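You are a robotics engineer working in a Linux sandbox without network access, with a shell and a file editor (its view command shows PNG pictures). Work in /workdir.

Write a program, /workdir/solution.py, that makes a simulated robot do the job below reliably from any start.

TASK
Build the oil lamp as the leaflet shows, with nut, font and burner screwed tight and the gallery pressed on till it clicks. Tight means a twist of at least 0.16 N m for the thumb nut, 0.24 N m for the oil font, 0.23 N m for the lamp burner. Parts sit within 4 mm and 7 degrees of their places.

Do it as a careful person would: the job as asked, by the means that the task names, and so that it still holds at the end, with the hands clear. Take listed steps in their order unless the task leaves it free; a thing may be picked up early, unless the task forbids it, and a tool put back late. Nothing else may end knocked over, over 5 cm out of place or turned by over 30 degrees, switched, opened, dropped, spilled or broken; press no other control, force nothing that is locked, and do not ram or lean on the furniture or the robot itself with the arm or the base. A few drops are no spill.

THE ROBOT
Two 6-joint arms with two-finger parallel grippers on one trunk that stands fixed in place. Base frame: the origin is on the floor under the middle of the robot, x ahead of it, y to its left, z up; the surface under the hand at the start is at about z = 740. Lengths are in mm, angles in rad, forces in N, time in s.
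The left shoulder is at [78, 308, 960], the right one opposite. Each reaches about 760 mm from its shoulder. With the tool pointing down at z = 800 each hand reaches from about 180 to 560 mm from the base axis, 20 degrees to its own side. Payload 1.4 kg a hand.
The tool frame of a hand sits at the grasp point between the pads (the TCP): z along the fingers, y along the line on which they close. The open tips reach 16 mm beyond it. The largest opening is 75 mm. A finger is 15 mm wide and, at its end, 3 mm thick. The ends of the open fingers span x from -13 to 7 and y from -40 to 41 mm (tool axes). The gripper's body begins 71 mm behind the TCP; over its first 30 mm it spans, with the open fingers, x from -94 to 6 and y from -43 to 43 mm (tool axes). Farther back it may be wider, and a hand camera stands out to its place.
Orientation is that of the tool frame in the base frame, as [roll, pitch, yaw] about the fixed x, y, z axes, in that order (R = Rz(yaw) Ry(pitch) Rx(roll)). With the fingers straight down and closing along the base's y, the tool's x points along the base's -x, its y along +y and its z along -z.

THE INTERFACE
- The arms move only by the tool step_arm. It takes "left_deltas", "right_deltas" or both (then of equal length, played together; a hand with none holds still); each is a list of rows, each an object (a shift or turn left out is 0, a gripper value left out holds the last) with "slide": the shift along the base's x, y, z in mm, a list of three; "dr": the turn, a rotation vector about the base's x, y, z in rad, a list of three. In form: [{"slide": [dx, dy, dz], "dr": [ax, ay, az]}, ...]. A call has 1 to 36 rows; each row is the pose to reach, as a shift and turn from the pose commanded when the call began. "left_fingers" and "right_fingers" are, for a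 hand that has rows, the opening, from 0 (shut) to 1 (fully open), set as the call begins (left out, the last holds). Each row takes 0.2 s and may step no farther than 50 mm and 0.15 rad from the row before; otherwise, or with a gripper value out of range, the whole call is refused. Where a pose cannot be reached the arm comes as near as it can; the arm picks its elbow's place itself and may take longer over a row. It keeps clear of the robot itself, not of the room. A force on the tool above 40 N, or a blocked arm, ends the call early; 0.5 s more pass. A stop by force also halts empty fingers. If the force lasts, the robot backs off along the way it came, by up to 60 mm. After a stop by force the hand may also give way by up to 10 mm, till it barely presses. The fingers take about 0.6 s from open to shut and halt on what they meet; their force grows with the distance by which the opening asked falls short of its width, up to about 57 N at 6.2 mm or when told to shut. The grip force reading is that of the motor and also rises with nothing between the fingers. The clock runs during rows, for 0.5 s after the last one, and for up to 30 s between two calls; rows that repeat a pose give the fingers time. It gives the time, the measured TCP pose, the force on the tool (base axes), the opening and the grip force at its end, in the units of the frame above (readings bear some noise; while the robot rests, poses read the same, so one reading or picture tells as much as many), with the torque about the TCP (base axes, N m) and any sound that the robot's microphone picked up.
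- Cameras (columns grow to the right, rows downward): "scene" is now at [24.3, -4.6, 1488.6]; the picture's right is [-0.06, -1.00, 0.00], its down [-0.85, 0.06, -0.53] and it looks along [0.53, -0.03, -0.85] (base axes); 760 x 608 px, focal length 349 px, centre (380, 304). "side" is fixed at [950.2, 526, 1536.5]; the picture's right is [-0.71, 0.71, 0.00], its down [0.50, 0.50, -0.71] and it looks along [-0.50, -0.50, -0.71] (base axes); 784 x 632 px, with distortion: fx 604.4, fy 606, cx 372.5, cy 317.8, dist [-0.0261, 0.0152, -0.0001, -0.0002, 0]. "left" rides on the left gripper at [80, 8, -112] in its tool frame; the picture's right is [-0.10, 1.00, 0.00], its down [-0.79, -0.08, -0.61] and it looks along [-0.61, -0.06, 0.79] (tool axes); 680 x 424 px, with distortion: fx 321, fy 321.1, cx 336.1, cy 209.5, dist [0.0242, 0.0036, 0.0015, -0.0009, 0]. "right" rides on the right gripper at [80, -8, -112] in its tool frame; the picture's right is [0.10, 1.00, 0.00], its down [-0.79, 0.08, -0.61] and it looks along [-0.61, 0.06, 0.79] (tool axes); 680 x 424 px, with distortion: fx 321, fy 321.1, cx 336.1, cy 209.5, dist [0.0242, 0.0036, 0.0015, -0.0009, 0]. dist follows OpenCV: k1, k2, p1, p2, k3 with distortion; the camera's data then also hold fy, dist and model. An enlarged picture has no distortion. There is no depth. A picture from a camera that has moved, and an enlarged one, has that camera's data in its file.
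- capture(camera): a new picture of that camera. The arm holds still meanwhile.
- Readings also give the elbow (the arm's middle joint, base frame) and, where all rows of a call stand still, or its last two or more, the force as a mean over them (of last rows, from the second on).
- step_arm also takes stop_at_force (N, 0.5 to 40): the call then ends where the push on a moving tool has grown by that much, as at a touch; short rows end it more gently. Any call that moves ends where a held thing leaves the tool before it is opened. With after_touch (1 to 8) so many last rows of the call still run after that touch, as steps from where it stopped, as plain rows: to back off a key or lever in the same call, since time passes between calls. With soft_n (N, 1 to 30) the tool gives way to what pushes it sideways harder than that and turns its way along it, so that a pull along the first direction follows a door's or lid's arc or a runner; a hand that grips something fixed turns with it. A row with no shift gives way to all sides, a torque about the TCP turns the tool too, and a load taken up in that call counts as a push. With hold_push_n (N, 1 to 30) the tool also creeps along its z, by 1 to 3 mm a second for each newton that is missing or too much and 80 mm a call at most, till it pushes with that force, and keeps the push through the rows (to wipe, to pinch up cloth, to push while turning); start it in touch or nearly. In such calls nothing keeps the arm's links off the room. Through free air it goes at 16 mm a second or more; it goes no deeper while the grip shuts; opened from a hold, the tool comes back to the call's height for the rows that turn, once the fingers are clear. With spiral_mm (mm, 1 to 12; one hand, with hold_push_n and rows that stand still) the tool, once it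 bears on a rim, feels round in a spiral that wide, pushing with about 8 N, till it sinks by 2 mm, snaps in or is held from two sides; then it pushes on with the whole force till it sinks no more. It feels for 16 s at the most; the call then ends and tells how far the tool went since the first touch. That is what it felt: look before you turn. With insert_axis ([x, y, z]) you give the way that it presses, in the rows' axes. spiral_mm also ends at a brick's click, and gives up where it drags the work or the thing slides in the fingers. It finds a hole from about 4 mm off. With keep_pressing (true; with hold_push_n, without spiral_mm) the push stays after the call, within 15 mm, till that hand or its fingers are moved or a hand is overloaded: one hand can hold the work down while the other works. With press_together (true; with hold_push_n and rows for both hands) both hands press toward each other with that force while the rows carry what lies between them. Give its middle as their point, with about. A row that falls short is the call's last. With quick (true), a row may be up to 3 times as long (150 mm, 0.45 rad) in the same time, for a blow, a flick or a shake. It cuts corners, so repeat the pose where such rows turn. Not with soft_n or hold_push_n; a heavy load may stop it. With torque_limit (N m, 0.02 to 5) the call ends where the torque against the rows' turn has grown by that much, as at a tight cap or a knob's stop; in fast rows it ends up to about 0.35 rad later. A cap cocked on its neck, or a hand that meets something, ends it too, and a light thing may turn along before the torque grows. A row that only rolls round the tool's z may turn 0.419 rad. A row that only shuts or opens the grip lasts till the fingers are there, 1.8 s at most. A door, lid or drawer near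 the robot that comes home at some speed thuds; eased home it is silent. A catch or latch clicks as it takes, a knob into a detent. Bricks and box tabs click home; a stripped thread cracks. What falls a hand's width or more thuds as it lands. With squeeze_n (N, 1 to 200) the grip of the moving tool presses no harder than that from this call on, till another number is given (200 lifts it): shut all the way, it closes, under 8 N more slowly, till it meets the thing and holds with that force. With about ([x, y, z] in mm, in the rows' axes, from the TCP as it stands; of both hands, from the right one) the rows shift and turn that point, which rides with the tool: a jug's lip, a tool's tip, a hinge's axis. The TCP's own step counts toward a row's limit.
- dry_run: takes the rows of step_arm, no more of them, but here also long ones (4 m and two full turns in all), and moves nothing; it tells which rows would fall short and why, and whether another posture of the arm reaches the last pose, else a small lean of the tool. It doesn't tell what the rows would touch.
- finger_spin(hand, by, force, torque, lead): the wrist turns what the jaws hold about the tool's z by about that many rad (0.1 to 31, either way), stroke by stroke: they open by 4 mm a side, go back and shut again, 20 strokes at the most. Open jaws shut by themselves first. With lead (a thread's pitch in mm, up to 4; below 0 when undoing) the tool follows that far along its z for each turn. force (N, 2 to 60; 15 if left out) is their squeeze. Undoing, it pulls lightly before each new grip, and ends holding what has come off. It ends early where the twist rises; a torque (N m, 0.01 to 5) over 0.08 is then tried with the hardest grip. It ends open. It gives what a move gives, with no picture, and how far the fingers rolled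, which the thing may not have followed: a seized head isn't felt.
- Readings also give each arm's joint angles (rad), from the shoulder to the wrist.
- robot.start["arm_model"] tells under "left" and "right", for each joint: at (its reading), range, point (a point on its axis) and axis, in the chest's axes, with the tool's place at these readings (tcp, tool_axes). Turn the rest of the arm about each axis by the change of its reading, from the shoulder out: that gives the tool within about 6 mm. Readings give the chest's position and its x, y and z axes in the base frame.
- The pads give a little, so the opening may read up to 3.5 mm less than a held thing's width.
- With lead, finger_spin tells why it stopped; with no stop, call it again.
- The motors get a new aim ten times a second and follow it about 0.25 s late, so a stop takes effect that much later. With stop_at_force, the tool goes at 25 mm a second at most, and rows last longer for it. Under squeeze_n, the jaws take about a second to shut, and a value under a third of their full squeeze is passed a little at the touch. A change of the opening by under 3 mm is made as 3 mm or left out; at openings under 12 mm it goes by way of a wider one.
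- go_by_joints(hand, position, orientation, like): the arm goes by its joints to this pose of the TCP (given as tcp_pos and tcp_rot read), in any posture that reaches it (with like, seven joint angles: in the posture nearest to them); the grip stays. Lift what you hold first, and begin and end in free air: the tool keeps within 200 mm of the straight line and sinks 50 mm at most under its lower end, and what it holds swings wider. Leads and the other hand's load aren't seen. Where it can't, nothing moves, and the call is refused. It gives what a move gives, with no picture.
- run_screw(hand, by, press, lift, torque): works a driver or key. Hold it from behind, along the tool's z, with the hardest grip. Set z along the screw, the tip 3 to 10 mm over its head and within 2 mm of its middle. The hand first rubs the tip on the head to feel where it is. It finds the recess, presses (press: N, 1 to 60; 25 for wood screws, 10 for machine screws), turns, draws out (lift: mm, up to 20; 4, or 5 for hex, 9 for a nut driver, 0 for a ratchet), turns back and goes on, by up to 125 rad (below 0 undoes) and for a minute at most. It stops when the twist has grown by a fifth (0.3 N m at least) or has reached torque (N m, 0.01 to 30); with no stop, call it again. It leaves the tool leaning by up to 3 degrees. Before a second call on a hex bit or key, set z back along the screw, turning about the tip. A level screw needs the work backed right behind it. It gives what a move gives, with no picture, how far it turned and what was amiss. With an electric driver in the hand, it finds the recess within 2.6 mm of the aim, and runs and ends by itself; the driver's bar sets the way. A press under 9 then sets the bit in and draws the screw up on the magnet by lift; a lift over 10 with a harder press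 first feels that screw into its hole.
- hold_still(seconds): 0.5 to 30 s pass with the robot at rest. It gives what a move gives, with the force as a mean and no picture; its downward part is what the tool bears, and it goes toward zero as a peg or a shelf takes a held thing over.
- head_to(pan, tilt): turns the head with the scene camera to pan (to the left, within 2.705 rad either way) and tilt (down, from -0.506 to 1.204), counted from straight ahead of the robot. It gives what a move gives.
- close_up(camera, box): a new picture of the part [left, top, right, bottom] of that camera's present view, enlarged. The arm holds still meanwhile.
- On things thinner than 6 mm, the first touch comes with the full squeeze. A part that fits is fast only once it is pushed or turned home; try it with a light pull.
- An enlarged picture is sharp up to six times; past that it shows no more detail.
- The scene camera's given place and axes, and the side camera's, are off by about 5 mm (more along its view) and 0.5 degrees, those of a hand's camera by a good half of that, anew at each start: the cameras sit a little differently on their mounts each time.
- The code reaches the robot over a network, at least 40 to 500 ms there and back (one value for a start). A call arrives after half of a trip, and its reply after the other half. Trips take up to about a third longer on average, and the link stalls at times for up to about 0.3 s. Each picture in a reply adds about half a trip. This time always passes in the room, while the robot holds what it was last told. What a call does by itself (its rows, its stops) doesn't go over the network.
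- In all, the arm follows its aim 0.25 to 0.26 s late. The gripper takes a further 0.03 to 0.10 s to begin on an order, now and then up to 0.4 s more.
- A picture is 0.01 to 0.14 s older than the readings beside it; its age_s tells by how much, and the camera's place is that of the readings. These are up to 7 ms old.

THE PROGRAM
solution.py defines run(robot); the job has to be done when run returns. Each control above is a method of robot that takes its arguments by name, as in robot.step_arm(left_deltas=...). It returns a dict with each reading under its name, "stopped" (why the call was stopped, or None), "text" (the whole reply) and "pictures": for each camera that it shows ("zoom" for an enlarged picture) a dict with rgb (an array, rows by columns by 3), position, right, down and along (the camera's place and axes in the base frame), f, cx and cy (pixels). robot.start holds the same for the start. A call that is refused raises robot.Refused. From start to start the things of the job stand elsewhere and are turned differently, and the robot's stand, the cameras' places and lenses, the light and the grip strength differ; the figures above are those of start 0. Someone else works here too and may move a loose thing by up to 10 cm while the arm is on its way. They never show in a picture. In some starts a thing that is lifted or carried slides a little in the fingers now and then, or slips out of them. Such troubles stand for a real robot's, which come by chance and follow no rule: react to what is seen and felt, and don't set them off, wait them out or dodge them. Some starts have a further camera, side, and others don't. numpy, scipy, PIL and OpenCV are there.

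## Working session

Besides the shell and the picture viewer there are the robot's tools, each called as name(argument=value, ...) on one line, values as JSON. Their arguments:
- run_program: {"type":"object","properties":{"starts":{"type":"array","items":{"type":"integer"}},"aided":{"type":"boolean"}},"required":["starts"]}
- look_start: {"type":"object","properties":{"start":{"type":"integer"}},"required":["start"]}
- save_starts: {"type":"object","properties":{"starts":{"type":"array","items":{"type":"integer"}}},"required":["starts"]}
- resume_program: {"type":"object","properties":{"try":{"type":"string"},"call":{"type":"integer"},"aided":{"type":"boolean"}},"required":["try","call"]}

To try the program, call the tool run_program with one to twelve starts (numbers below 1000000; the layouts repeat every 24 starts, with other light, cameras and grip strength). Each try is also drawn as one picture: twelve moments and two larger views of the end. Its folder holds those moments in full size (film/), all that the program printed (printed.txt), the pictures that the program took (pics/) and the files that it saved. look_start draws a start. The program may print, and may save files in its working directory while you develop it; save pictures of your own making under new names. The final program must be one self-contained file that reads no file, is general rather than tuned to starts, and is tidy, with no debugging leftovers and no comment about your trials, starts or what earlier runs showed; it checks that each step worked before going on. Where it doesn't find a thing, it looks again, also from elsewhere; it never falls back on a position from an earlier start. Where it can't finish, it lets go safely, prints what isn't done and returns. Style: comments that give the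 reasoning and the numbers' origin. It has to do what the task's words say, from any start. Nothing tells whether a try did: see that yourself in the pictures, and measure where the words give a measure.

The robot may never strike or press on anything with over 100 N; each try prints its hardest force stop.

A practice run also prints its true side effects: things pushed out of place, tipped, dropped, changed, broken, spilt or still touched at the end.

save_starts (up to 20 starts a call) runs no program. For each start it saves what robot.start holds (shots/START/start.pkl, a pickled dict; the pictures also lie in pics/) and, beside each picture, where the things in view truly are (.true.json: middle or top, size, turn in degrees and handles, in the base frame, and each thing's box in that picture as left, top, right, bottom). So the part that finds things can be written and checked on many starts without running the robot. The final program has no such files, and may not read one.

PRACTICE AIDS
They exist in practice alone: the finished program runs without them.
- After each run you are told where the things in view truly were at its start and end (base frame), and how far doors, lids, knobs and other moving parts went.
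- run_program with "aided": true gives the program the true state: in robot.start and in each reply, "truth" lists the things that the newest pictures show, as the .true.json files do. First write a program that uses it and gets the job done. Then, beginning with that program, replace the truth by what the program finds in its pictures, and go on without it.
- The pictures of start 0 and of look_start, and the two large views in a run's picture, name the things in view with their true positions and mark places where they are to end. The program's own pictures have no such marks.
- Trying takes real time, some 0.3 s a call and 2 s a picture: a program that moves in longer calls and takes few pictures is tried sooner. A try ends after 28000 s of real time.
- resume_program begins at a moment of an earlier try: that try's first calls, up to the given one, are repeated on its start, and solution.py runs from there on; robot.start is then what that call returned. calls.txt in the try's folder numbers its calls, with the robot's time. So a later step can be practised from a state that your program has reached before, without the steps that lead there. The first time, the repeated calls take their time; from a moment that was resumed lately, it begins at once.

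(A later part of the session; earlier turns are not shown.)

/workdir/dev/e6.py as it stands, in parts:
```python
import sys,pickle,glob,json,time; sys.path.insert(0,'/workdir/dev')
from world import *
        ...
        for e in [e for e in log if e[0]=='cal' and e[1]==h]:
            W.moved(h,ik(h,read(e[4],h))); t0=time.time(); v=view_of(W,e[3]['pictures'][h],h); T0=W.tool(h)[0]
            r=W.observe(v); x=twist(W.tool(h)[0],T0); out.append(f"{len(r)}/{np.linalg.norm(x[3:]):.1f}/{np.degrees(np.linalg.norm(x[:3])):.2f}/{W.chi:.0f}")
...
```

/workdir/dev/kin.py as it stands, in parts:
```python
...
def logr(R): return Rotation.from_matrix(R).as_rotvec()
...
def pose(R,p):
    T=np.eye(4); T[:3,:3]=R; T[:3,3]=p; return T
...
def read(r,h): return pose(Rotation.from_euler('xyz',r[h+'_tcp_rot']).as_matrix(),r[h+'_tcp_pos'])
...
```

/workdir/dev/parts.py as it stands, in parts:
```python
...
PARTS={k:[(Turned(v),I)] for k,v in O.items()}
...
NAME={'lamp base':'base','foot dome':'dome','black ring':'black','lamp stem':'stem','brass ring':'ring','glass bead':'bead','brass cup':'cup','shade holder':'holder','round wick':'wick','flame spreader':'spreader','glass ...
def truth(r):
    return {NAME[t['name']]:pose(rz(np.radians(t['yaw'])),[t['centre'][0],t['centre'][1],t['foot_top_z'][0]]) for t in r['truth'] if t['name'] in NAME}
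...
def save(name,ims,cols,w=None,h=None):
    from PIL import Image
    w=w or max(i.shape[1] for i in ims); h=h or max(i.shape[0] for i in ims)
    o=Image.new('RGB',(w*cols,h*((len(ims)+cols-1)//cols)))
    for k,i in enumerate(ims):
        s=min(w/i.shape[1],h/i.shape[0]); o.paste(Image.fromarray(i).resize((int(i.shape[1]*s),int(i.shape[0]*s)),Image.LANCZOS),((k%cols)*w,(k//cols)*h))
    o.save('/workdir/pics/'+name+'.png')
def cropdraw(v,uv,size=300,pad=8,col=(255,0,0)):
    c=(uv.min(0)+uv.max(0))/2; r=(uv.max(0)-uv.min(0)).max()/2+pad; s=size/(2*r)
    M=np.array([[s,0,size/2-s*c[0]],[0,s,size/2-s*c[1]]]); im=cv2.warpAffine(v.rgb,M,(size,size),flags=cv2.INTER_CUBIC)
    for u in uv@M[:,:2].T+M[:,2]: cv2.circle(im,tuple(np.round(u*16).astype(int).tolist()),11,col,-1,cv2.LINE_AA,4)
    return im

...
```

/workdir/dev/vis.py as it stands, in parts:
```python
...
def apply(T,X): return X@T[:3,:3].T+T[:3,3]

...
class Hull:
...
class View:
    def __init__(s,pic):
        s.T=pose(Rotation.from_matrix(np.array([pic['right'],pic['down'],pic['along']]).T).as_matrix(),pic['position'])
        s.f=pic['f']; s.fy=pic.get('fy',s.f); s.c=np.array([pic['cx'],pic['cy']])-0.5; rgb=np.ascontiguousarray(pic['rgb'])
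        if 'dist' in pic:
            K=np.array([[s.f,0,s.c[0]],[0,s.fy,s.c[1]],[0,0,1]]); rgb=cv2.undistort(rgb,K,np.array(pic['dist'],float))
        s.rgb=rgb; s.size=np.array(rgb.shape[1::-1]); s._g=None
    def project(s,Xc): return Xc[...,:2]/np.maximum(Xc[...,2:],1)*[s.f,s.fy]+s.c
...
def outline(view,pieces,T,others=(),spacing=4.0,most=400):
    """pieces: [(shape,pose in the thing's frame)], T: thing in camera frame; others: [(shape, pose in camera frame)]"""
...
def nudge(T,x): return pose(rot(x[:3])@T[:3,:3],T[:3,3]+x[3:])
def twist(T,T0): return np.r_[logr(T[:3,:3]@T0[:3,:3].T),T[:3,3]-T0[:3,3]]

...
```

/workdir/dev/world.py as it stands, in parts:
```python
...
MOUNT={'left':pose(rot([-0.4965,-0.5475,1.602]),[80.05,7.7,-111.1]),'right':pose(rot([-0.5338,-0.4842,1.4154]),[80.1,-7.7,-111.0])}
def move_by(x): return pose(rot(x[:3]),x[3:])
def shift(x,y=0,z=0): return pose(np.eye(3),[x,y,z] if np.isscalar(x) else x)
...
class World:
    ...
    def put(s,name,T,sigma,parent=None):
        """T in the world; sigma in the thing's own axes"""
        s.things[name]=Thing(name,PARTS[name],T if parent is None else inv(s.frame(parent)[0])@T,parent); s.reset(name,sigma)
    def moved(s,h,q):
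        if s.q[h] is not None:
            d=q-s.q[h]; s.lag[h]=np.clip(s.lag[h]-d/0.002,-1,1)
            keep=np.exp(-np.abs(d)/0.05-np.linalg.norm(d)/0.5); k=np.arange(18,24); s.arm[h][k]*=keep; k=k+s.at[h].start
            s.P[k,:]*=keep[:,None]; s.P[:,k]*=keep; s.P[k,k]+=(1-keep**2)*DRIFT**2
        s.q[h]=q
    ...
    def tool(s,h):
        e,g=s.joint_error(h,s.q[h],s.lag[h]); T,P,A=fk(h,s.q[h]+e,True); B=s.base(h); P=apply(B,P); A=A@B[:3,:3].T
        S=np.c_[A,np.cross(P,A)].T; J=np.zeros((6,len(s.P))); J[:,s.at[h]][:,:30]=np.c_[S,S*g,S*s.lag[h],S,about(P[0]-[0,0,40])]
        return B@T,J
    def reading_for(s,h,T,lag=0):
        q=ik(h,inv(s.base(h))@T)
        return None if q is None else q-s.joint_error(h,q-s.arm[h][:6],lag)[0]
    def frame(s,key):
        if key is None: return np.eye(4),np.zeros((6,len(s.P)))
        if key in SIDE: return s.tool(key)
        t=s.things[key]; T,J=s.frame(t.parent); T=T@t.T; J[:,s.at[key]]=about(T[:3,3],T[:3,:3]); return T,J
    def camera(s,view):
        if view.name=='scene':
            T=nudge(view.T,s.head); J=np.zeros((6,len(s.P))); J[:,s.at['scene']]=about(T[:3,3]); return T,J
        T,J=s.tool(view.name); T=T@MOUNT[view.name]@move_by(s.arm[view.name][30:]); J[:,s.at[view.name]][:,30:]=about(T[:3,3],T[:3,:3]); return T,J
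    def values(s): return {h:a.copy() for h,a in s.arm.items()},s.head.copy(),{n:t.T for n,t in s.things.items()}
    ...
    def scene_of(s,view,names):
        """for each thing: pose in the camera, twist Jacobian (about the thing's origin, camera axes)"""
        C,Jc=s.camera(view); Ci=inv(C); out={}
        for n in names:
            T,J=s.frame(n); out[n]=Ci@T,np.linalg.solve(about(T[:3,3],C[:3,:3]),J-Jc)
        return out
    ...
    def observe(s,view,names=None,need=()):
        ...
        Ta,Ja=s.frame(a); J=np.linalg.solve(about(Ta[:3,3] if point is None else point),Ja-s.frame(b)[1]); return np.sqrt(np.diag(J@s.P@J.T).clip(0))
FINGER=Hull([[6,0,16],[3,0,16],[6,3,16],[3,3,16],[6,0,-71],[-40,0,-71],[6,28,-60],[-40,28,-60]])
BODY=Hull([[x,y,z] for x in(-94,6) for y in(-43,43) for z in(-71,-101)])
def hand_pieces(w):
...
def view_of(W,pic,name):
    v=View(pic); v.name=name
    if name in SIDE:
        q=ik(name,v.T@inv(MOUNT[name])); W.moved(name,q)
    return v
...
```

View /workdir/pics/a.png

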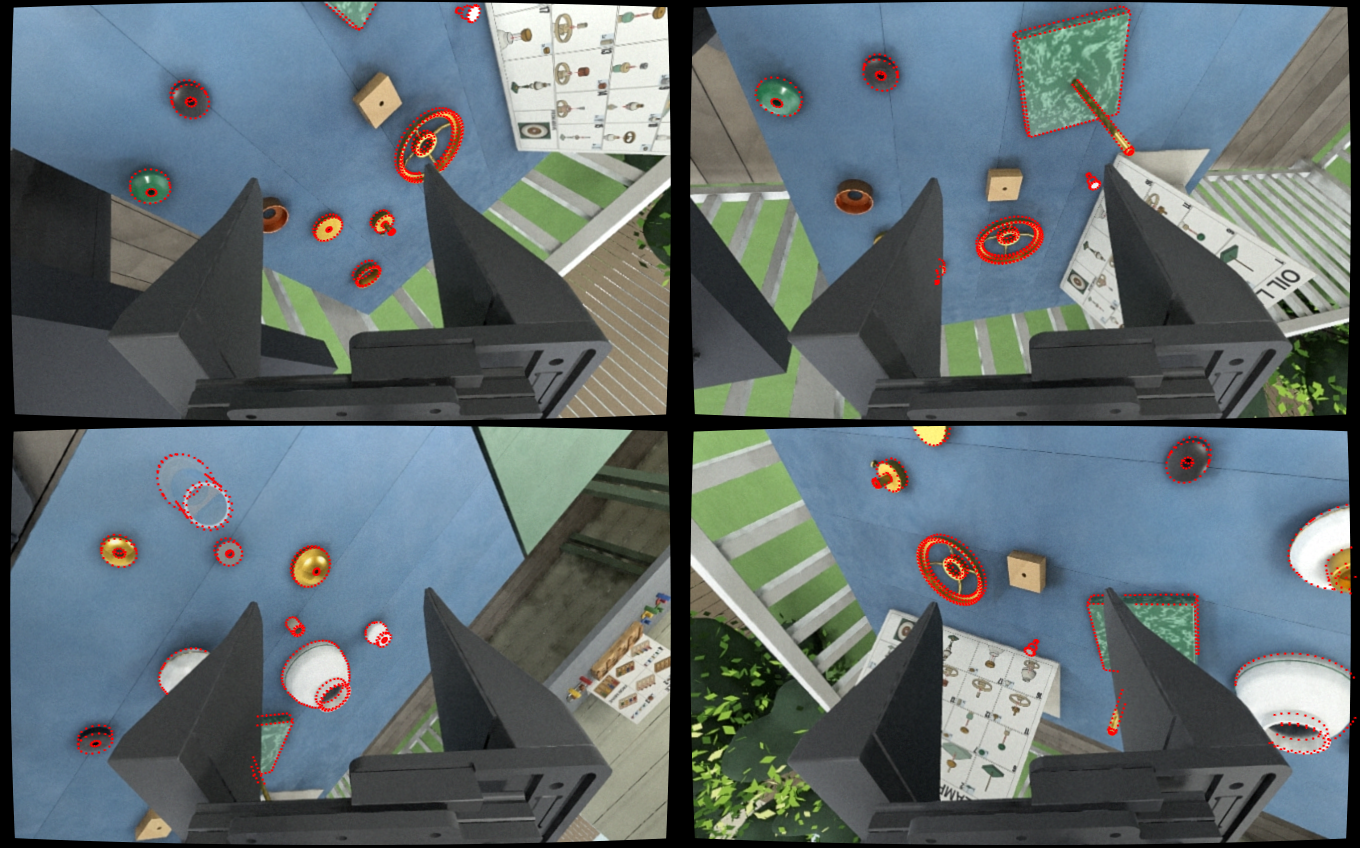

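```bash
cd /workdir; cat > dev/rig.py <<'EOF'
from world import *
import pickle,time,copy
DOWN=ry(np.pi)
def between(A,B,t): return pose(rot(t*logr(B[:3,:3]@A[:3,:3].T))@A[:3,:3],A[:3,3]+t*(B[:3,3]-A[:3,3]))
def lean(az,tilt): return rz(az)@ry(np.pi-tilt)
def heading(h,p): return np.arctan2(p[1]-300*SIDE[h],p[0]-60)
class Rig:
    def __init__(s,robot):
        s.robot=robot; s.W=World(); s.cmd={h:read(robot.start,h) for h in SIDE}; s.views=[]; s.note(robot.start); s.scene=robot.start['pictures']['scene']; s.lens={c:p for c,p in robot.start['pictures'].items()}; s.truth={}
        s.true(robot.start)
    def true(s,r):
        for t in r.get('truth',[]): s.truth[NAME.get(t['name'],t['name'])]=t
    def note(s,r):
        s.r=r
        for h in SIDE: s.W.moved(h,ik(h,read(r,h))); s.W.width[h]=r[h+'_grip_width']
    def send(s,h,Ts,fingers=None,free=True,**kw):
        for i in range(0,len(Ts),36):
            c=Ts[i:i+36]; C=s.cmd[h]
            a={h+'_deltas':[{'slide':(T[:3,3]-C[:3,3]).tolist(),'dr':logr(T[:3,:3]@C[:3,:3].T).tolist()} for T in c]}
            if fingers is not None: a[h+'_fingers']=float(np.clip(fingers/75,0,1))
            s.note(s.robot.step_arm(**a,**kw)); s.cmd[h]=c[-1]
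            if s.r['stopped']:
                print('STOP',s.r['stopped']); s.cmd[h]=read(s.r,h); break
        return s.r
    def joints(s,h,q,v=40,w=0.13,**kw):
        q0=ik(h,s.cmd[h]); n=1
        while True:
            Ts=[fk(h,q0+(q-q0)*t) for t in np.arange(n+1)/n]
            if all(np.linalg.norm(a[:3,3]-b[:3,3])<v and np.linalg.norm(logr(a[:3,:3]@b[:3,:3].T))<w for a,b in zip(Ts,Ts[1:])): break
            n+=1
        return s.send(h,Ts[1:],**kw)
    def go(s,h,T,**kw): return s.joints(h,s.W.reading_for(h,T),**kw)
    def line(s,h,T,v=30,w=0.1,**kw):
        A=s.cmd[h]; B=fk(h,s.W.reading_for(h,T)); x=twist(B,A); n=max(1,int(np.ceil(max(np.linalg.norm(x[3:])/v,np.linalg.norm(x[:3])/w))))
        return s.send(h,[between(A,B,t) for t in np.arange(1,n+1)/n],**kw)
    def pic(s,cam,point=None,radius=None,tag=None):
        if point is None: r=s.robot.capture(camera=cam); p=r['pictures'][cam]
        else:
            L=s.lens[cam]; C=s.cam(cam); x=apply(inv(C),np.array(point,float)); H,Wd=L['rgb'].shape[:2]
            u=x[:2]/x[2]*L['f']+[L['cx'],L['cy']]; hh=np.clip(radius*L['f']/x[2],H/12,H/2); half=np.array([hh*Wd/H,hh]); u=np.clip(u,half,[Wd,H]-half)
            r=s.robot.close_up(camera=cam,box=np.r_[u-half,u+half].tolist()); p=r['pictures']['zoom']
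        s.true(r); v=view_of(s.W,p,cam); s.views.append(dict(cam=cam,pic=p,W=copy.deepcopy(s.W),tag=tag,truth=r.get('truth'))); return v
    def cam(s,cam):
        if cam=='scene': p=s.scene; return nudge(pose(np.array([p['right'],p['down'],p['along']]).T,p['position']),s.W.head)
        return s.W.tool(cam)[0]@MOUNT[cam]@move_by(s.W.arm[cam][30:])
    def look(s,cam,point=None,radius=None,names=None,tag=None,**kw):
        v=s.pic(cam,point,radius,tag); r=s.W.observe(v,names,**kw); s.views[-1]['after']=copy.deepcopy(s.W); s.views[-1]['sup']=r; return r
    def park(s,h): s.joints(h,np.array([0.9*SIDE[h],-0.1,1.8,1.3,0,0]))
    def dump(s):
        for v in s.views:
            for k in ('W','after'):
                if k in v:
                    v[k].P=v[k].P.astype(np.float32)
                    for t in v[k].things.values(): t.pieces=None
        pickle.dump(s.views,open('views.pkl','wb'))
    def aided_start(s):
        for h in SIDE: s.park(h)
        s.pic('scene')
        for n,T in truth({'truth':s.truth.values()}).items(): s.W.put(n,T,[0,0,0.01*(n=='base'),.3,.3,0])
    def calibrate(s,h,count=8):
        rng=np.random.default_rng(2); n=0; P=np.array([s.W.frame(k)[0][:3,3] for k in s.W.things])
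        while n<count:
            p=np.array([rng.uniform(280,560),SIDE[h]*rng.uniform(-20,430)+40,rng.uniform(955,1030)])
            T=pose(lean(heading(h,p),rng.uniform(-0.1,0.6))@rx(rng.uniform(-.4,.4))@rz(rng.uniform(-1.9,1.9)),p); q=ik(h,T)
            if not ok(q,0.08): continue
            x=apply(inv(T@MOUNT[h]),P)
            if ((np.abs(x[:,0])<0.95*x[:,2])&(x[:,1]>-0.6*x[:,2])&(x[:,1]<-0.05*x[:,2])).sum()<3: continue
            q0=ik(h,s.cmd[h])
            if min(fk(h,q0+(q-q0)*t)[2,3] for t in np.linspace(0,1,10))<945: continue
            s.joints(h,q); s.look(h,tag='cal'); n+=1
def loadviews(path):
    V=pickle.load(open(path+'/views.pkl','rb'))
    for v in V:
        for k in ('W','after'):
            if k in v:
                v[k].P=v[k].P.astype(float)
                for n,t in v[k].things.items(): t.pieces=PARTS[n]
        v['view']=View(v['pic']); v['view'].name=v['cam']
    return V
EOF
cat > solution.py <<'EOF'
import os; os.environ['OPENBLAS_NUM_THREADS']='1'
import sys; sys.path.insert(0,'/workdir/dev')
from rig import *
def run(robot):
    G=Rig(robot); W=G.W; G.aided_start(); st=int(os.getcwd().split('start')[-1])
    gal={0:[329,-113],7:[352,-250]}.get(st)
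    rng=np.random.default_rng(st); fine=[]
    try:
      if gal: W.put('gallery',shift(gal[0],gal[1],740),[0,0,0,15,15,0])
      G.look('scene',tag='scene')
      for n in W.things: G.look('scene',W.frame(n)[0][:3,3]+[0,0,20],110,tag=n)
      base=W.frame('base')[0][:3,3]
      for h in SIDE:
        G.calibrate(h,8)
        if st in (0,7):
          for n in W.things:
            P=W.frame(n)[0][:3,3]; hh=max(sh.height for sh,_ in PARTS[n]); rr=max(max(sh.radius for sh,_ in PARTS[n]),hh/2); c=P+[0,0,hh/2]
            if (P[1]>60)!=(h=='left') and n!='base': continue
            for el in (25,45,70):
                best=None
                for _ in range(3000):
                    d=rng.uniform(170,520); az=rng.uniform(-np.pi,np.pi); e=np.radians(el+rng.uniform(-6,6)); ray=np.array([np.cos(e)*np.cos(az),np.cos(e)*np.sin(az),-np.sin(e)])
                    tilt=np.pi/2-e-np.radians(rng.uniform(25,42)); R=lean(az,tilt); T=pose(R,c-ray*d-R@MOUNT[h][:3,3]); q=W.reading_for(h,T)
                    if not ok(q,0.06) or T[2,3]<935 or T[0,3]<230 or T[0,3]>600 or T[1,3]*SIDE[h]<-60: continue
                    q0=ik(h,G.cmd[h])
                    if min(fk(h,q0+(q-q0)*t)[2,3] for t in np.linspace(0,1,10))<925: continue
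                    sc=d+60*np.abs(q-q0).max()
                    if best is None or sc<best[0]: best=(sc,q)
                if best is None: continue
                G.joints(h,best[1]); G.look(h,tag='wide'); G.look(h,c,rr*1.35+3,tag=n)
        else:
          # fine positioning tests
          p=base+[-60*np.cos(heading(h,base)),-60*np.sin(heading(h,base)),215]
          for mode in ('plain','dither','slowdither')*4:
            T=pose(lean(heading(h,p)+rng.uniform(-.4,.4),rng.uniform(0.3,0.5)),p+rng.uniform(-12,12,3)); q=W.reading_for(h,T)
            if not ok(q): print('unreach'); continue
            G.joints(h,q); rec=[mode,h,q]
            if mode=='dither': G.send(h,[fk(h,q+a*np.array([1,1,-1,1,1,1])*1e-3) for a in (14,14,-12,-12,9,9,-7,-7,5,5,-3,-3,0,0)])
            if mode=='slowdither': G.send(h,[fk(h,q+a*np.array([1,1,-1,1,1,1])*1e-3) for a in (20,-20,16,-16,12,-12,9,-9,6,-6,3,-3,0)])
            rec.append(W.q[h].copy())
            for k in range(2):
                G.note(robot.hold_still(seconds=0.7)); rec.append(W.q[h].copy())
            G.look(h,base+[0,0,70],110,tag='fine'); rec.append(W.q[h].copy()); fine.append(rec)
          for k,d in enumerate([1]*8+[-1]*12+[1]*8):
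            q=q+np.array([1.5*d,0,0,0,0,0])*1e-3; G.joints(h,q); G.look(h,base+[0,0,70],110,tag='step')
        G.park(h)
      if st==1:
        # each hand seen by the other hand's camera and by the head
        G.go('right',pose(lean(0.8,0.9),[330,-110,1040])); 
        for yaw,tilt,w in ((-0.8,0.25,75),(-1.6,0.25,75),(-2.2,0.25,75),(0.2,0.25,75),(0.2,0.25,0),(-0.8,0.25,0),(-2.2,0.25,30)):
            T=pose(lean(heading('left',[470,120]),tilt)@rz(-(yaw+0.8)),[470,120,950]); G.go('left',T,fingers=w); G.note(robot.hold_still(seconds=0.7))
            G.pic('right',tag='hand'); G.pic('right',apply(T,np.array([-25,0,-35.])),90,tag='hand'); G.pic('scene',apply(T,np.array([0,0,-80.])),150,tag='hand'); G.pic('left',tag='own')
    finally:
        G.dump(); pickle.dump(fine,open('fine.pkl','wb'))
EOF
python3 - <<'EOF'
import sys,pickle; sys.path.insert(0,'/workdir/dev')
from rig import *
for st in (0,7):
    d=pickle.load(open(f'/workdir/shots/{st}/start.pkl','rb')); v=View(d['pictures']['scene']); im=v.rgb.astype(float)
    m=(im[...,0]>1.9*im[...,1])&(im[...,0]>70); m[:250]=0; m[440:]=0
    y,x=np.nonzero(m); r=v.T[:3,:3]@v.ray([np.median(x),np.median(y)]); print(st,len(x),v.T[:3,3]+r*(748-v.T[2,3])/r[2])
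print(ok(ik('right',pose(lean(0.8,0.9),[330,-110,1040]))))
for yaw in (-0.8,-1.6,-2.2,0.2): print(ik('left',pose(lean(heading('left',[470,120]),0.25)@rz(-(yaw+0.8)),[470,120,950])))
EOF
```

```text
0 138 [ 319.31 -133.58  748.  ]
7 141 [ 359.23 -235.73  748.  ]
True
[-0.41  0.65  1.07  1.17  0.   -0.  ]
[-0.49  0.59  1.17  1.13 -0.02  0.73]
[-0.52  0.5   1.34  1.05 -0.03  1.3 ]
[-0.33  0.56  1.23  1.1   0.02 -0.92]
```

```bash
cd /workdir; sed -i 's/gal={0:\[329,-113\],7:\[352,-250\]}/gal={0:[319,-133],7:[359,-236]}/' solution.py
```

```text
(no output)
```

run_program(starts=[0,7,1,11], aided=true)

```text
start 0: the program ran to its end; ended at 232 s after 178 calls; force stops 0; side effects: none; picture: runs/006_start0/film.png
truly, at the start (base frame, mm): lamp base middle [593.0, 67.0, 824.0], turned -72.0 degrees; foot dome middle [484.0, 388.0, 750.0], turned -5.0 degrees; black ring middle [368.0, 57.0, 747.0], turned 159.0 degrees; lamp stem middle [673.0, 360.0, 759.0], turned -79.0 degrees; brass ring middle [289.0, 294.0, 746.0], turned 173.0 degrees; glass bead middle [266.0, 27.0, 752.0], turned 69.0 degrees; brass cup middle [349.0, -230.0, 747.0], turned -121.0 degrees; shade holder middle [561.0, -246.0, 753.0], turned 46.0 degrees; round wick middle [516.0, 305.0, 752.0], turned -45.0 degrees; flame spreader middle [684.0, -103.0, 754.0], turned 172.0 degrees; glass chimney middle [302.0, 386.0, 796.0], turned -102.0 degrees; lamp shade middle [613.0, 248.0, 778.0], turned 103.0 degrees; shade crown middle [320.0, -426.0, 749.0], turned 124.0 degrees; thumb nut middle [378.0, 348.0, 746.0], turned 137.0 degrees; oil font middle [415.0, 194.0, 776.0], turned -20.0 degrees; lamp burner middle [420.0, -327.0, 760.0], turned -121.0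 degrees
truly, at the end (base frame, mm): lamp base middle [593.0, 67.0, 824.0], turned -72.0 degrees; foot dome middle [484.0, 388.0, 750.0], turned -5.0 degrees; black ring middle [368.0, 57.0, 747.0], turned 159.0 degrees; lamp stem middle [673.0, 360.0, 759.0], turned -79.0 degrees; brass ring middle [289.0, 294.0, 746.0], turned 173.0 degrees; glass bead middle [266.0, 27.0, 752.0], turned 69.0 degrees; brass cup middle [349.0, -230.0, 747.0], turned -121.0 degrees; shade holder middle [561.0, -246.0, 753.0], turned 46.0 degrees; round wick middle [516.0, 305.0, 752.0], turned -45.0 degrees; flame spreader middle [684.0, -103.0, 754.0], turned 172.0 degrees; glass chimney middle [302.0, 386.0, 796.0], turned -102.0 degrees; lamp shade middle [613.0, 248.0, 778.0], turned 103.0 degrees; shade crown middle [320.0, -426.0, 749.0], turned 124.0 degrees; thumb nut middle [378.0, 348.0, 746.0], turned 137.0 degrees; oil font middle [415.0, 194.0, 776.0], turned -20.0 degrees; lamp burner middle [420.0, -327.0, 760.0], turned -121.0 degrees

start 7: the program ran to its end; ended at 284 s after 181 calls; force stops 0; side effects: none; picture: runs/006_start7/film.png
truly, at the start (base frame, mm): lamp base middle [628.0, 58.0, 824.0], turned -86.0 degrees; foot dome middle [635.0, 221.0, 750.0], turned 174.0 degrees; black ring middle [416.0, -121.0, 747.0], turned -45.0 degrees; lamp stem middle [584.0, 348.0, 759.0], turned 24.0 degrees; brass ring middle [490.0, 59.0, 746.0], turned -69.0 degrees; glass bead middle [345.0, -6.0, 752.0], turned 110.0 degrees; brass cup middle [444.0, -257.0, 747.0], turned 71.0 degrees; shade holder middle [596.0, -303.0, 753.0], turned 107.0 degrees; round wick middle [501.0, 149.0, 752.0], turned 10.0 degrees; flame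 spreader middle [548.0, -48.0, 754.0], turned -74.0 degrees; glass chimney middle [450.0, 202.0, 796.0], turned -89.0 degrees; lamp shade middle [716.0, 370.0, 778.0], turned -4.0 degrees; shade crown middle [347.0, -342.0, 749.0], turned 1.0 degrees; thumb nut middle [391.0, 321.0, 746.0], turned 153.0 degrees; oil font middle [335.0, 82.0, 776.0], turned 92.0 degrees; lamp burner middle [484.0, -48.0, 760.0], turned 87.0 degrees
truly, at the end (base frame, mm): lamp base middle [628.0, 58.0, 824.0], turned -86.0 degrees; foot dome middle [635.0, 221.0, 750.0], turned 174.0 degrees; black ring middle [416.0, -121.0, 747.0], turned -45.0 degrees; lamp stem middle [584.0, 348.0, 759.0], turned 24.0 degrees; brass ring middle [490.0, 59.0, 746.0], turned -69.0 degrees; glass bead middle [345.0, -6.0, 752.0], turned 110.0 degrees; brass cup middle [444.0, -257.0, 747.0], turned 71.0 degrees; shade holder middle [596.0, -303.0, 753.0], turned 107.0 degrees; round wick middle [501.0, 149.0, 752.0], turned 10.0 degrees; flame spreader middle [548.0, -48.0, 754.0], turned -74.0 degrees; glass chimney middle [450.0, 202.0, 796.0], turned -89.0 degrees; lamp shade middle [716.0, 370.0, 778.0], turned -4.0 degrees; shade crown middle [347.0, -342.0, 749.0], turned 1.0 degrees; thumb nut middle [391.0, 321.0, 746.0], turned 153.0 degrees; oil font middle [335.0, 82.0, 776.0], turned 92.0 degrees; lamp burner middle [484.0, -48.0, 760.0], turned 87.0 degrees

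start 1: the program ran to its end; ended at 329 s after 321 calls; force stops 0; side effects: none; picture: runs/006_start1/film.png
truly, at the start (base frame, mm): lamp base middle [466.0, 24.0, 824.0], turned -92.0 degrees; foot dome middle [392.0, 341.0, 750.0], turned 164.0 degrees; black ring middle [274.0, -213.0, 747.0], turned 14.0 degrees; lamp stem middle [487.0, 357.0, 759.0], turned -67.0 degrees; brass ring middle [270.0, 334.0, 746.0], turned 10.0 degrees; glass bead middle [410.0, -399.0, 752.0], turned -46.0 degrees; brass cup middle [358.0, -161.0, 747.0], turned -140.0 degrees; shade holder middle [579.0, -234.0, 753.0], turned -86.0 degrees; round wick middle [440.0, 231.0, 752.0], turned -9.0 degrees; flame spreader middle [610.0, 42.0, 754.0], turned -176.0 degrees; glass chimney middle [299.0, 63.0, 796.0], turned -67.0 degrees; lamp shade middle [694.0, 222.0, 778.0], turned 77.0 degrees; shade crown middle [451.0, -103.0, 749.0], turned -128.0 degrees; thumb nut middle [671.0, 398.0, 746.0], turned 7.0 degrees; oil font middle [440.0, 158.0, 776.0], turned 14.0 degrees; lamp burner middle [397.0, -304.0, 760.0], turned 132.0 degrees
truly, at the end (base frame, mm): lamp base middle [466.0, 24.0, 824.0], turned -92.0 degrees; foot dome middle [392.0, 341.0, 750.0], turned 164.0 degrees; black ring middle [274.0, -213.0, 747.0], turned 14.0 degrees; lamp stem middle [487.0, 357.0, 759.0], turned -67.0 degrees; brass ring middle [270.0, 334.0, 746.0], turned 10.0 degrees; glass bead middle [410.0, -399.0, 752.0], turned -46.0 degrees; brass cup middle [358.0, -161.0, 747.0], turned -140.0 degrees; shade holder middle [579.0, -234.0, 753.0], turned -86.0 degrees; round wick middle [440.0, 231.0, 752.0], turned -9.0 degrees; flame spreader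 middle [610.0, 42.0, 754.0], turned -176.0 degrees; glass chimney middle [299.0, 63.0, 796.0], turned -67.0 degrees; lamp shade middle [694.0, 222.0, 778.0], turned 77.0 degrees; shade crown middle [451.0, -103.0, 749.0], turned -128.0 degrees; thumb nut middle [671.0, 398.0, 746.0], turned 7.0 degrees; oil font middle [440.0, 158.0, 776.0], turned 14.0 degrees; lamp burner middle [397.0, -304.0, 760.0], turned 132.0 degrees

start 11: the program ran to its end; ended at 334 s after 278 calls; force stops 0; side effects: none; picture: runs/006_start11/film.png
truly, at the start (base frame, mm): lamp base middle [478.0, 40.0, 824.0], turned -90.0 degrees; foot dome middle [297.0, 212.0, 750.0], turned 155.0 degrees; black ring middle [385.0, -180.0, 747.0], turned 107.0 degrees; lamp stem middle [314.0, 322.0, 759.0], turned -78.0 degrees; brass ring middle [461.0, 300.0, 746.0], turned -129.0 degrees; glass bead middle [305.0, -126.0, 752.0], turned 94.0 degrees; brass cup middle [386.0, 208.0, 747.0], turned 22.0 degrees; shade holder middle [567.0, -358.0, 753.0], turned 130.0 degrees; round wick middle [551.0, 144.0, 752.0], turned 168.0 degrees; flame spreader middle [247.0, -48.0, 754.0], turned -145.0 degrees; glass chimney middle [372.0, 31.0, 796.0], turned -3.0 degrees; lamp shade middle [569.0, 281.0, 778.0], turned 13.0 degrees; shade crown middle [494.0, -204.0, 749.0], turned -110.0 degrees; thumb nut middle [506.0, 416.0, 746.0], turned 119.0 degrees; oil font middle [617.0, 26.0, 776.0], turned -49.0 degrees; lamp burner middle [358.0, -38.0, 760.0], turned -175.0 degrees
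truly, at the end (base frame, mm): lamp base middle [478.0, 40.0, 824.0], turned -90.0 degrees; foot dome middle [297.0, 212.0, 750.0], turned 155.0 degrees; black ring middle [385.0, -180.0, 747.0], turned 107.0 degrees; lamp stem middle [314.0, 322.0, 759.0], turned -78.0 degrees; brass ring middle [461.0, 300.0, 746.0], turned -129.0 degrees; glass bead middle [305.0, -126.0, 752.0], turned 94.0 degrees; brass cup middle [386.0, 208.0, 747.0], turned 22.0 degrees; shade holder middle [567.0, -358.0, 753.0], turned 130.0 degrees; round wick middle [551.0, 144.0, 752.0], turned 168.0 degrees; flame spreader middle [247.0, -48.0, 754.0], turned -145.0 degrees; glass chimney middle [372.0, 31.0, 796.0], turned -3.0 degrees; lamp shade middle [569.0, 281.0, 778.0], turned 13.0 degrees; shade crown middle [494.0, -204.0, 749.0], turned -110.0 degrees; thumb nut middle [506.0, 416.0, 746.0], turned 119.0 degrees; oil font middle [617.0, 26.0, 776.0], turned -49.0 degrees; lamp burner middle [358.0, -38.0, 760.0], turned -175.0 degrees
```

```bash
ls /workdir/runs
```

```text
002_start0
003_start0
004_start0
005_start0
005_start4
006_start0
006_start1
006_start11
006_start7
```

```bash
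cd /workdir; export OPENBLAS_NUM_THREADS=1
cat > dev/e7.py <<'EOF'
import sys; sys.path.insert(0,'/workdir/dev')
from rig import *
np.set_printoptions(precision=1)
for st in (1,11):
    F=pickle.load(open(f'runs/006_start{st}/fine.pkl','rb'))
    for h in SIDE:
      for mode in ('plain','dither','slowdither'):
        E=np.array([[fk(h,x)[:3,3]-fk(h,r[2])[:3,3] for x in r[3:]] for r in F if r[0]==mode and r[1]==h])
        print(st,h,mode,'sd',E[:,0].std(0),E[:,-1].std(0),'mean',E[:,-1].mean(0),'creep',[np.abs(E[:,k+1]-E[:,k]).max().round(1).item() for k in range(3)])
V=loadviews('runs/006_start1')
for h in SIDE:
  S=[v for v in V if v['tag']=='step' and v['cam']==h]; out=[]
  for v in S:
    W=v['W']; W0=S[0]['after']; Wc=copy.deepcopy(W0); Wc.q=W.q; Wc.lag[h]*=0; Wc.P*=0; Wc.arm[h][18:24]=0; k=Wc.at[h].start+18; Wc.P[k,k]=0.01**2; Wc.P[k+1,k+1]=Wc.P[k+2,k+2]=Wc.P[k+3,k+3]=Wc.P[k+4,k+4]=Wc.P[k+5,k+5]=0.0005**2
    Wc.observe(v['view'],['base']); out.append((W.q[h][0]-S[0]['W'].q[h][0],Wc.arm[h][18]))
  out=np.array(out)*1000; print(h,'read',out[:,0]); print('true-read',out[:,1])
ims=[v['view'].rgb for v in V if v['tag']=='hand']
save('a',[ims[i] for i in (1,4,7,10,13,16,2,8,11)],3,520,400)
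EOF
python3 dev/e7.py
```

```text
1 left plain sd [0.7 1.5 0.9] [1.  1.2 0.9] mean [0.5 0.6 0.9] creep [0.5, 0.1, 1.2]
1 left dither sd [0.4 0.3 0.5] [0.5 0.2 0.5] mean [ 0.2  0.9 -0.3] creep [0.0, 0.0, 1.1]
1 left slowdither sd [0.4 0.2 0.5] [0.4 0.2 0.4] mean [-0.   1.4  0.5] creep [0.1, 0.0, 1.0]
1 right plain sd [1.  0.6 2.5] [0.9 0.7 2.6] mean [-0.3 -0.8 -0.9] creep [0.5, 0.1, 0.8]
1 right dither sd [0.3 0.5 1.1] [0.3 0.4 1.1] mean [-1.3 -0.8 -0.8] creep [0.1, 0.1, 0.8]
1 right slowdither sd [0.3 0.4 0.5] [0.2 0.3 0.4] mean [-0.6 -0.4 -0.2] creep [0.2, 0.1, 1.0]
11 left plain sd [0.6 0.4 0.9] [0.7 0.8 0.9] mean [-0.4  1.  -2.3] creep [0.5, 0.3, 1.3]
11 left dither sd [0.5 0.4 0.4] [0.5 0.9 0.2] mean [-0.4  0.9 -0.8] creep [0.1, 0.1, 2.3]
11 left slowdither sd [0.3 0.4 0.3] [0.1 0.2 0.3] mean [-0.8  1.2 -0.1] creep [0.5, 0.1, 1.0]
11 right plain sd [1.1 0.5 2.1] [0.6 0.4 2. ] mean [-0.5 -0.8  0. ] creep [1.3, 0.1, 1.2]
11 right dither sd [0.3 0.4 1.2] [0.3 0.5 1.2] mean [-0.5 -0.8  0.1] creep [0.2, 0.1, 1.2]
11 right slowdither sd [0.2 0.3 0.6] [0.3 0.3 0.6] mean [-0.1 -0.8 -0. ] creep [0.1, 0.1, 1.2]
left read [ 0.   2.9  2.2  4.5  4.9  5.9  6.6  9.2  9.6  7.2  7.2  6.6  7.4  6.1  4.3  4.3  2.2 -0.4 -0.7 -0.9 -0.9  0.   0.   0.4  1.8  2.9  2.9  3.4]
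true-read [-1.7 -4.1 -3.6 -4.1 -4.3 -4.2 -4.2 -3.4 -3.5 -1.4 -1.5 -0.6 -1.   0.2  1.   1.1  0.5  0.2  1.1  0.6  0.7 -0.6 -0.6 -1.5 -2.5 -3.3 -3.4 -4.2]
right read [ 0.   2.2  1.8  4.8  7.   7.   7.4  6.4  5.1  5.5  6.2  4.3  4.1  3.   2.9  1.4  1.8  0.3 -0.7 -2.  -0.4 -0.7  0.   1.6  1.6  2.2  2.9  3.3]
true-read [-0.9 -1.2 -1.  -2.  -1.5 -1.4 -2.2 -1.3 -0.3 -0.5 -1.   0.7  1.4  2.2  2.2  3.3  3.1  2.7  2.7  3.   1.6  1.7  0.9 -0.7 -0.7 -1.2 -1.7 -2.1]
```

View /workdir/pics/a.png

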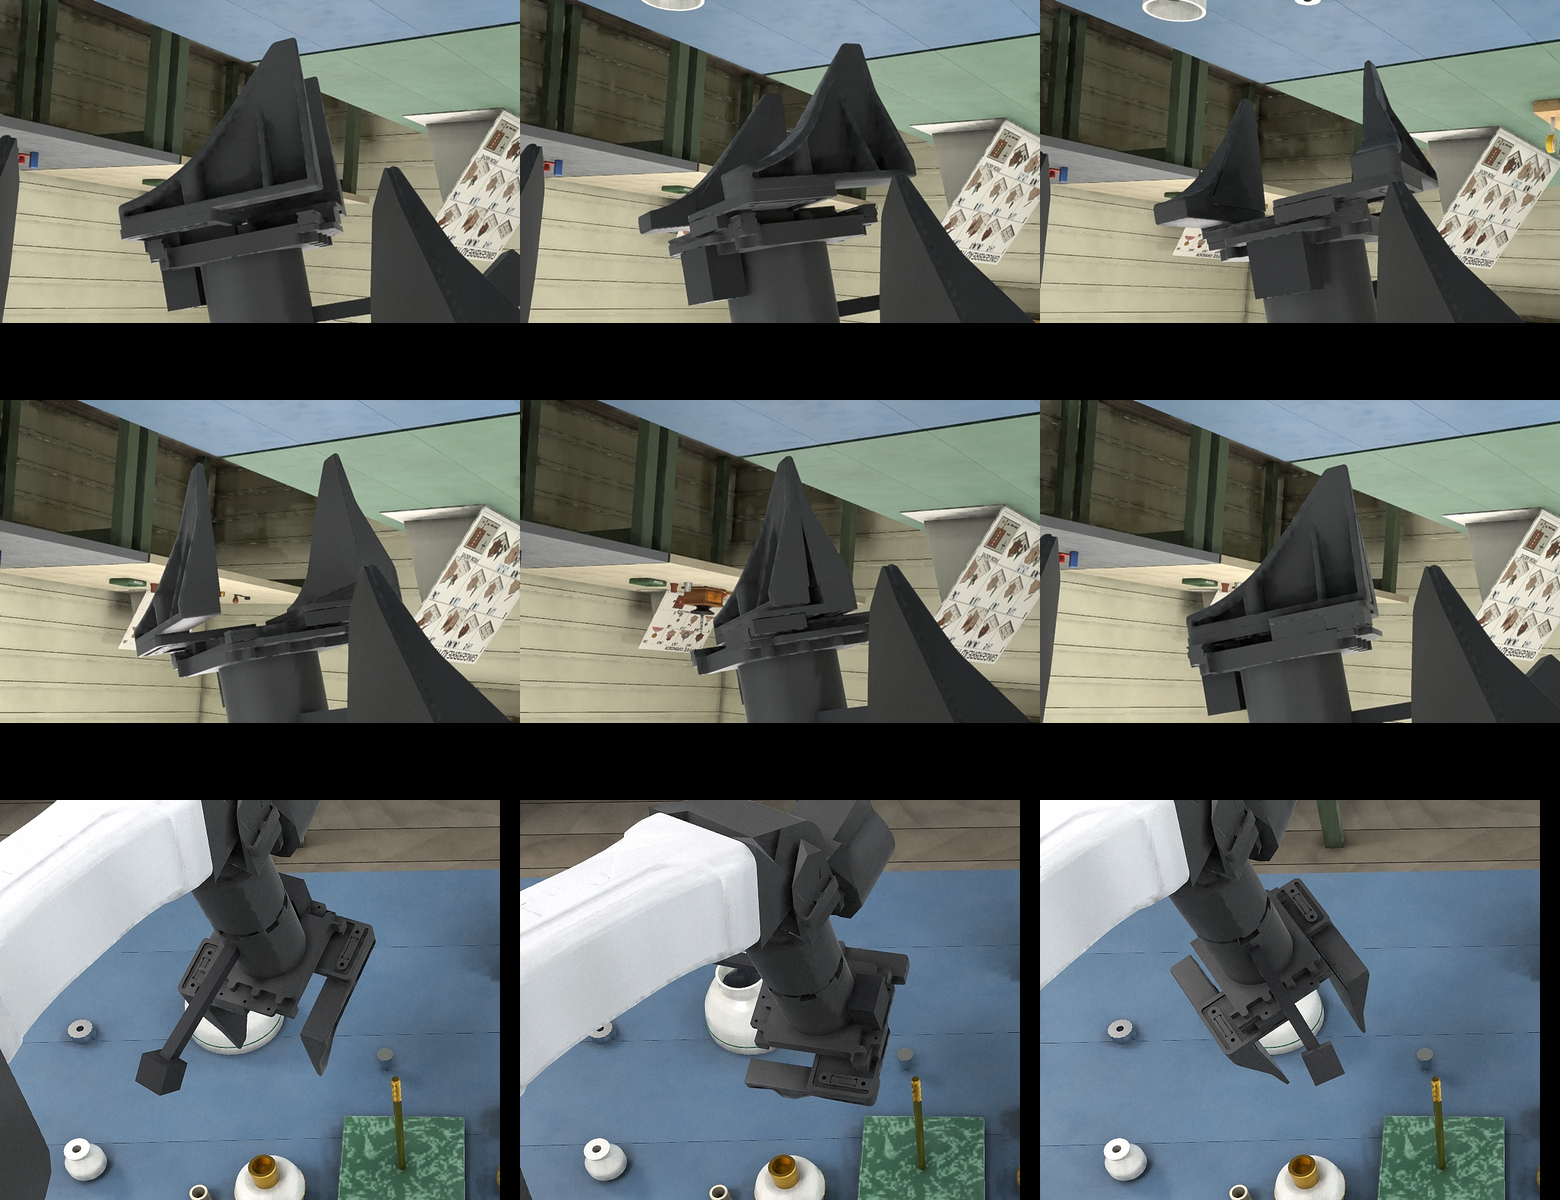

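```bash
cd /workdir; export OPENBLAS_NUM_THREADS=1; cat > dev/e7.py <<'EOF'
import sys; sys.path.insert(0,'/workdir/dev')
from rig import *
np.set_printoptions(precision=2)
for st in (1,11):
    F=pickle.load(open(f'runs/006_start{st}/fine.pkl','rb')); V=[v for v in loadviews(f'runs/006_start{st}') if v['tag']=='fine']
    for h in SIDE:
        D=[];A=[];B=[]
        for r,v in zip(F,V):
            if r[1]!=h: continue
            D.append(twist(fk(h,r[-1]),fk(h,r[-2]))); 
            if r[0]=='plain': continue
            W=copy.deepcopy([u for u in V if u['cam']==h][-1]['after']); W.q=dict(v['W'].q); W.lag[h]*=0; W.arm[h][18:24]=0; W.P*=0; k=W.at[h].start+18+np.arange(6); W.P[k,k]=0.004**2
            Tc=W.tool(h)[0]; W.q[h]=r[-2]; Tt=W.tool(h)[0]; W.observe(v['view'],['base']); T=W.tool(h)[0]; A.append(twist(T,Tc)); B.append(twist(T,Tt))
        f=np.r_[[1000]*3,1,1,1]
        print(st,h,'cam-tcp',np.mean(D,0)*f,np.std(D,0)*f,'\n  vis-cam',np.std(A,0)*f,'vis-tcp',np.std(B,0)*f)
V=loadviews('runs/006_start1'); H=[v for v in V if v['tag']=='hand']; W=[v for v in V if 'after' in v][-1]['after']
ims=[]
for i,(ax,off) in ((1,(1,-37.5)),(16,(1,0)),(7,(0,6)),(13,(0,6)),(2,(2,-112)),(10,(0,6))):
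    v=H[i]; W.q=v['W'].q; T=inv(W.camera(v['view'])[0])@W.tool('left')[0]; s=3
    if ax==2: a,b=np.meshgrid(np.arange(-110,110,1/2),np.arange(-80,80,1/2)); X=np.stack([a,b,0*a+off],-1)
    else:
        a,b=np.meshgrid(np.arange(-110,30,1/s) if ax==1 else np.arange(-70,70,1/s),np.arange(25,-115,-1/s)); X=np.stack([a,0*a+off,b] if ax==1 else [0*a+off,a,b],-1)
    print(i,inv(T)[:3,3])
    if ax==1 and off: X[...,1]=np.sign(inv(T)[1,3])*37.5
    u=v['view'].project(apply(T,X)).astype(np.float32); im=cv2.remap(v['view'].rgb,u[...,0],u[...,1],cv2.INTER_CUBIC); im=(255*(im/255)**0.6).astype(np.uint8)
    st=20 if ax==2 else 10; m=(np.abs((a+st/2)%st-st/2)<0.17)|(np.abs((b+st/2)%st-st/2)<0.17); im[m]=im[m]//2+np.array([0,0,127],np.uint8); im[(np.abs(a)<0.17)|(np.abs(b)<0.17)]=(255,0,0); ims.append(im)
save('a',ims,3,480,480)
EOF
python3 dev/e7.py
```

```text
1 left cam-tcp [-1.92  0.18  0.78  0.47  0.93  0.04] [0.61 0.61 0.42 0.17 0.17 0.13] 
  vis-cam [0.57 0.55 1.   0.33 0.4  0.5 ] vis-tcp [0.67 0.66 1.11 0.32 0.3  0.53]
1 right cam-tcp [-1.85  0.25  0.3  -0.71 -0.63 -0.1 ] [0.51 0.69 0.55 0.09 0.11 0.17] 
  vis-cam [0.49 0.51 1.81 0.26 0.31 0.45] vis-tcp [0.61 0.3  2.01 0.3  0.33 0.46]
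11 left cam-tcp [ 0.21  0.14  0.04 -0.34  1.11 -0.15] [0.53 0.81 0.83 0.23 0.39 0.16] 
  vis-cam [0.66 0.57 1.39 0.43 0.34 0.57] vis-tcp [0.52 0.53 0.88 0.3  0.31 0.56]
11 right cam-tcp [ 0.25  0.52 -1.05 -0.07 -0.95 -0.02] [0.62 0.44 0.62 0.13 0.16 0.09] 
  vis-cam [0.39 0.47 2.01 0.27 0.4  0.55] vis-tcp [0.54 0.32 1.51 0.32 0.43 0.54]
1 [  50.   -407.97 -113.79]
16 [  51.48 -407.96 -111.58]
7 [-392.8  -122.8  -114.71]
13 [ 369.76 -177.34 -113.77]
2 [ 218.4  -297.24 -612.05]
10 [ 368.74 -179.63 -114.55]
```

View /workdir/pics/a.png

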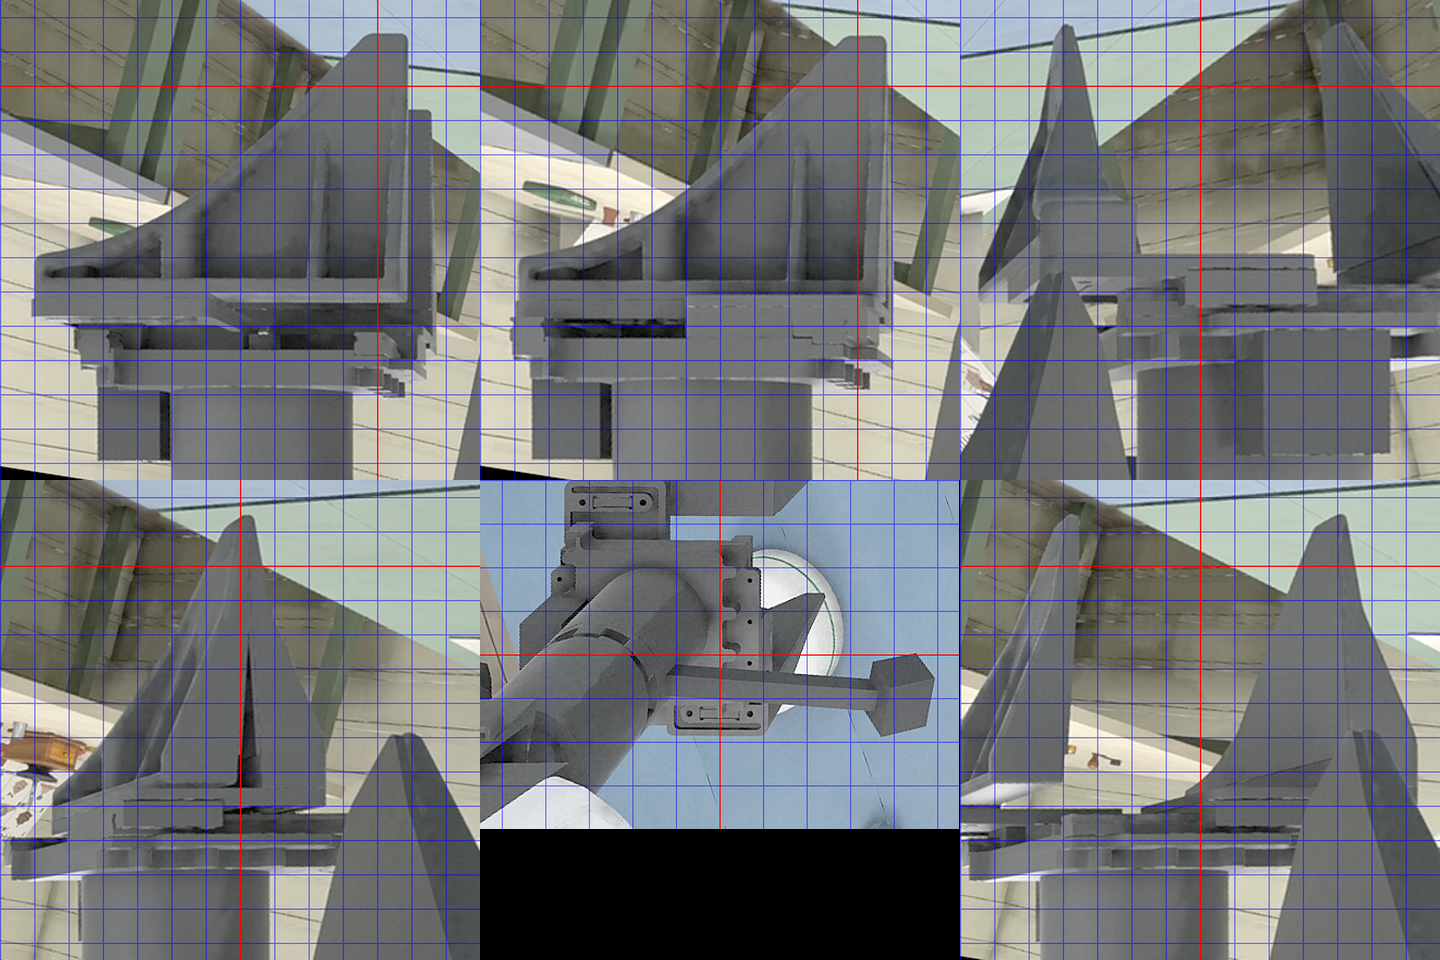

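```bash
cd /workdir; export OPENBLAS_NUM_THREADS=1
python3 - <<'EOF'
p='/workdir/dev/world.py'; t=open(p).read()
t=t.replace("FINGER=Hull([[6,0,16],[3,0,16],[6,3,16],[3,3,16],[6,0,-71],[-40,0,-71],[6,28,-60],[-40,28,-60]])","FINGER=Hull([[x,y,z] for z,t,xs in((16,3.5,(7,-5)),(-18,11,(7,-30)),(-62,25,(7,-62))) for x in xs for y in(0,t)])")
t=t.replace("for z in(-71,-101)","for z in(-62,-88)")
open(p,'w').write(t)
EOF
cat > dev/e8.py <<'EOF'
import sys; sys.path.insert(0,'/workdir/dev')
from rig import *
V=loadviews('runs/006_start0')+loadviews('runs/006_start7')
def pick(n,k):
    c=[]
    for v in V:
        if v['tag']==n and v['cam']!='scene':
            T=v['after'].scene_of(v['view'],[n])[n][0]; e=inv(T)[:3,3]; c.append((np.degrees(np.arctan2(e[2],np.hypot(e[0],e[1]))),v,T))
    c.sort(key=lambda x:x[0]); return c[k]
names=sys.argv[1].split(','); ims=[]
for n in names:
  for k in map(int,sys.argv[2].split(',')):
    el,v,T=pick(n,k); X,uv,nr,tag=outline(v['view'],PARTS[n],T,spacing=7); im=cropdraw(v['view'],uv,int(sys.argv[4]),12); cv2.putText(im,f"{n} {el:.0f}",(2,14),0,0.5,(255,255,255)); ims.append(im)
save('a',ims,int(sys.argv[3]))
EOF
python3 dev/e8.py dome,black,stem,ring,bead,cup,nut,font,burner,wick,spreader,chimney,shade,crown,gallery,holder 0 4 390
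```

```text
(no output)
```

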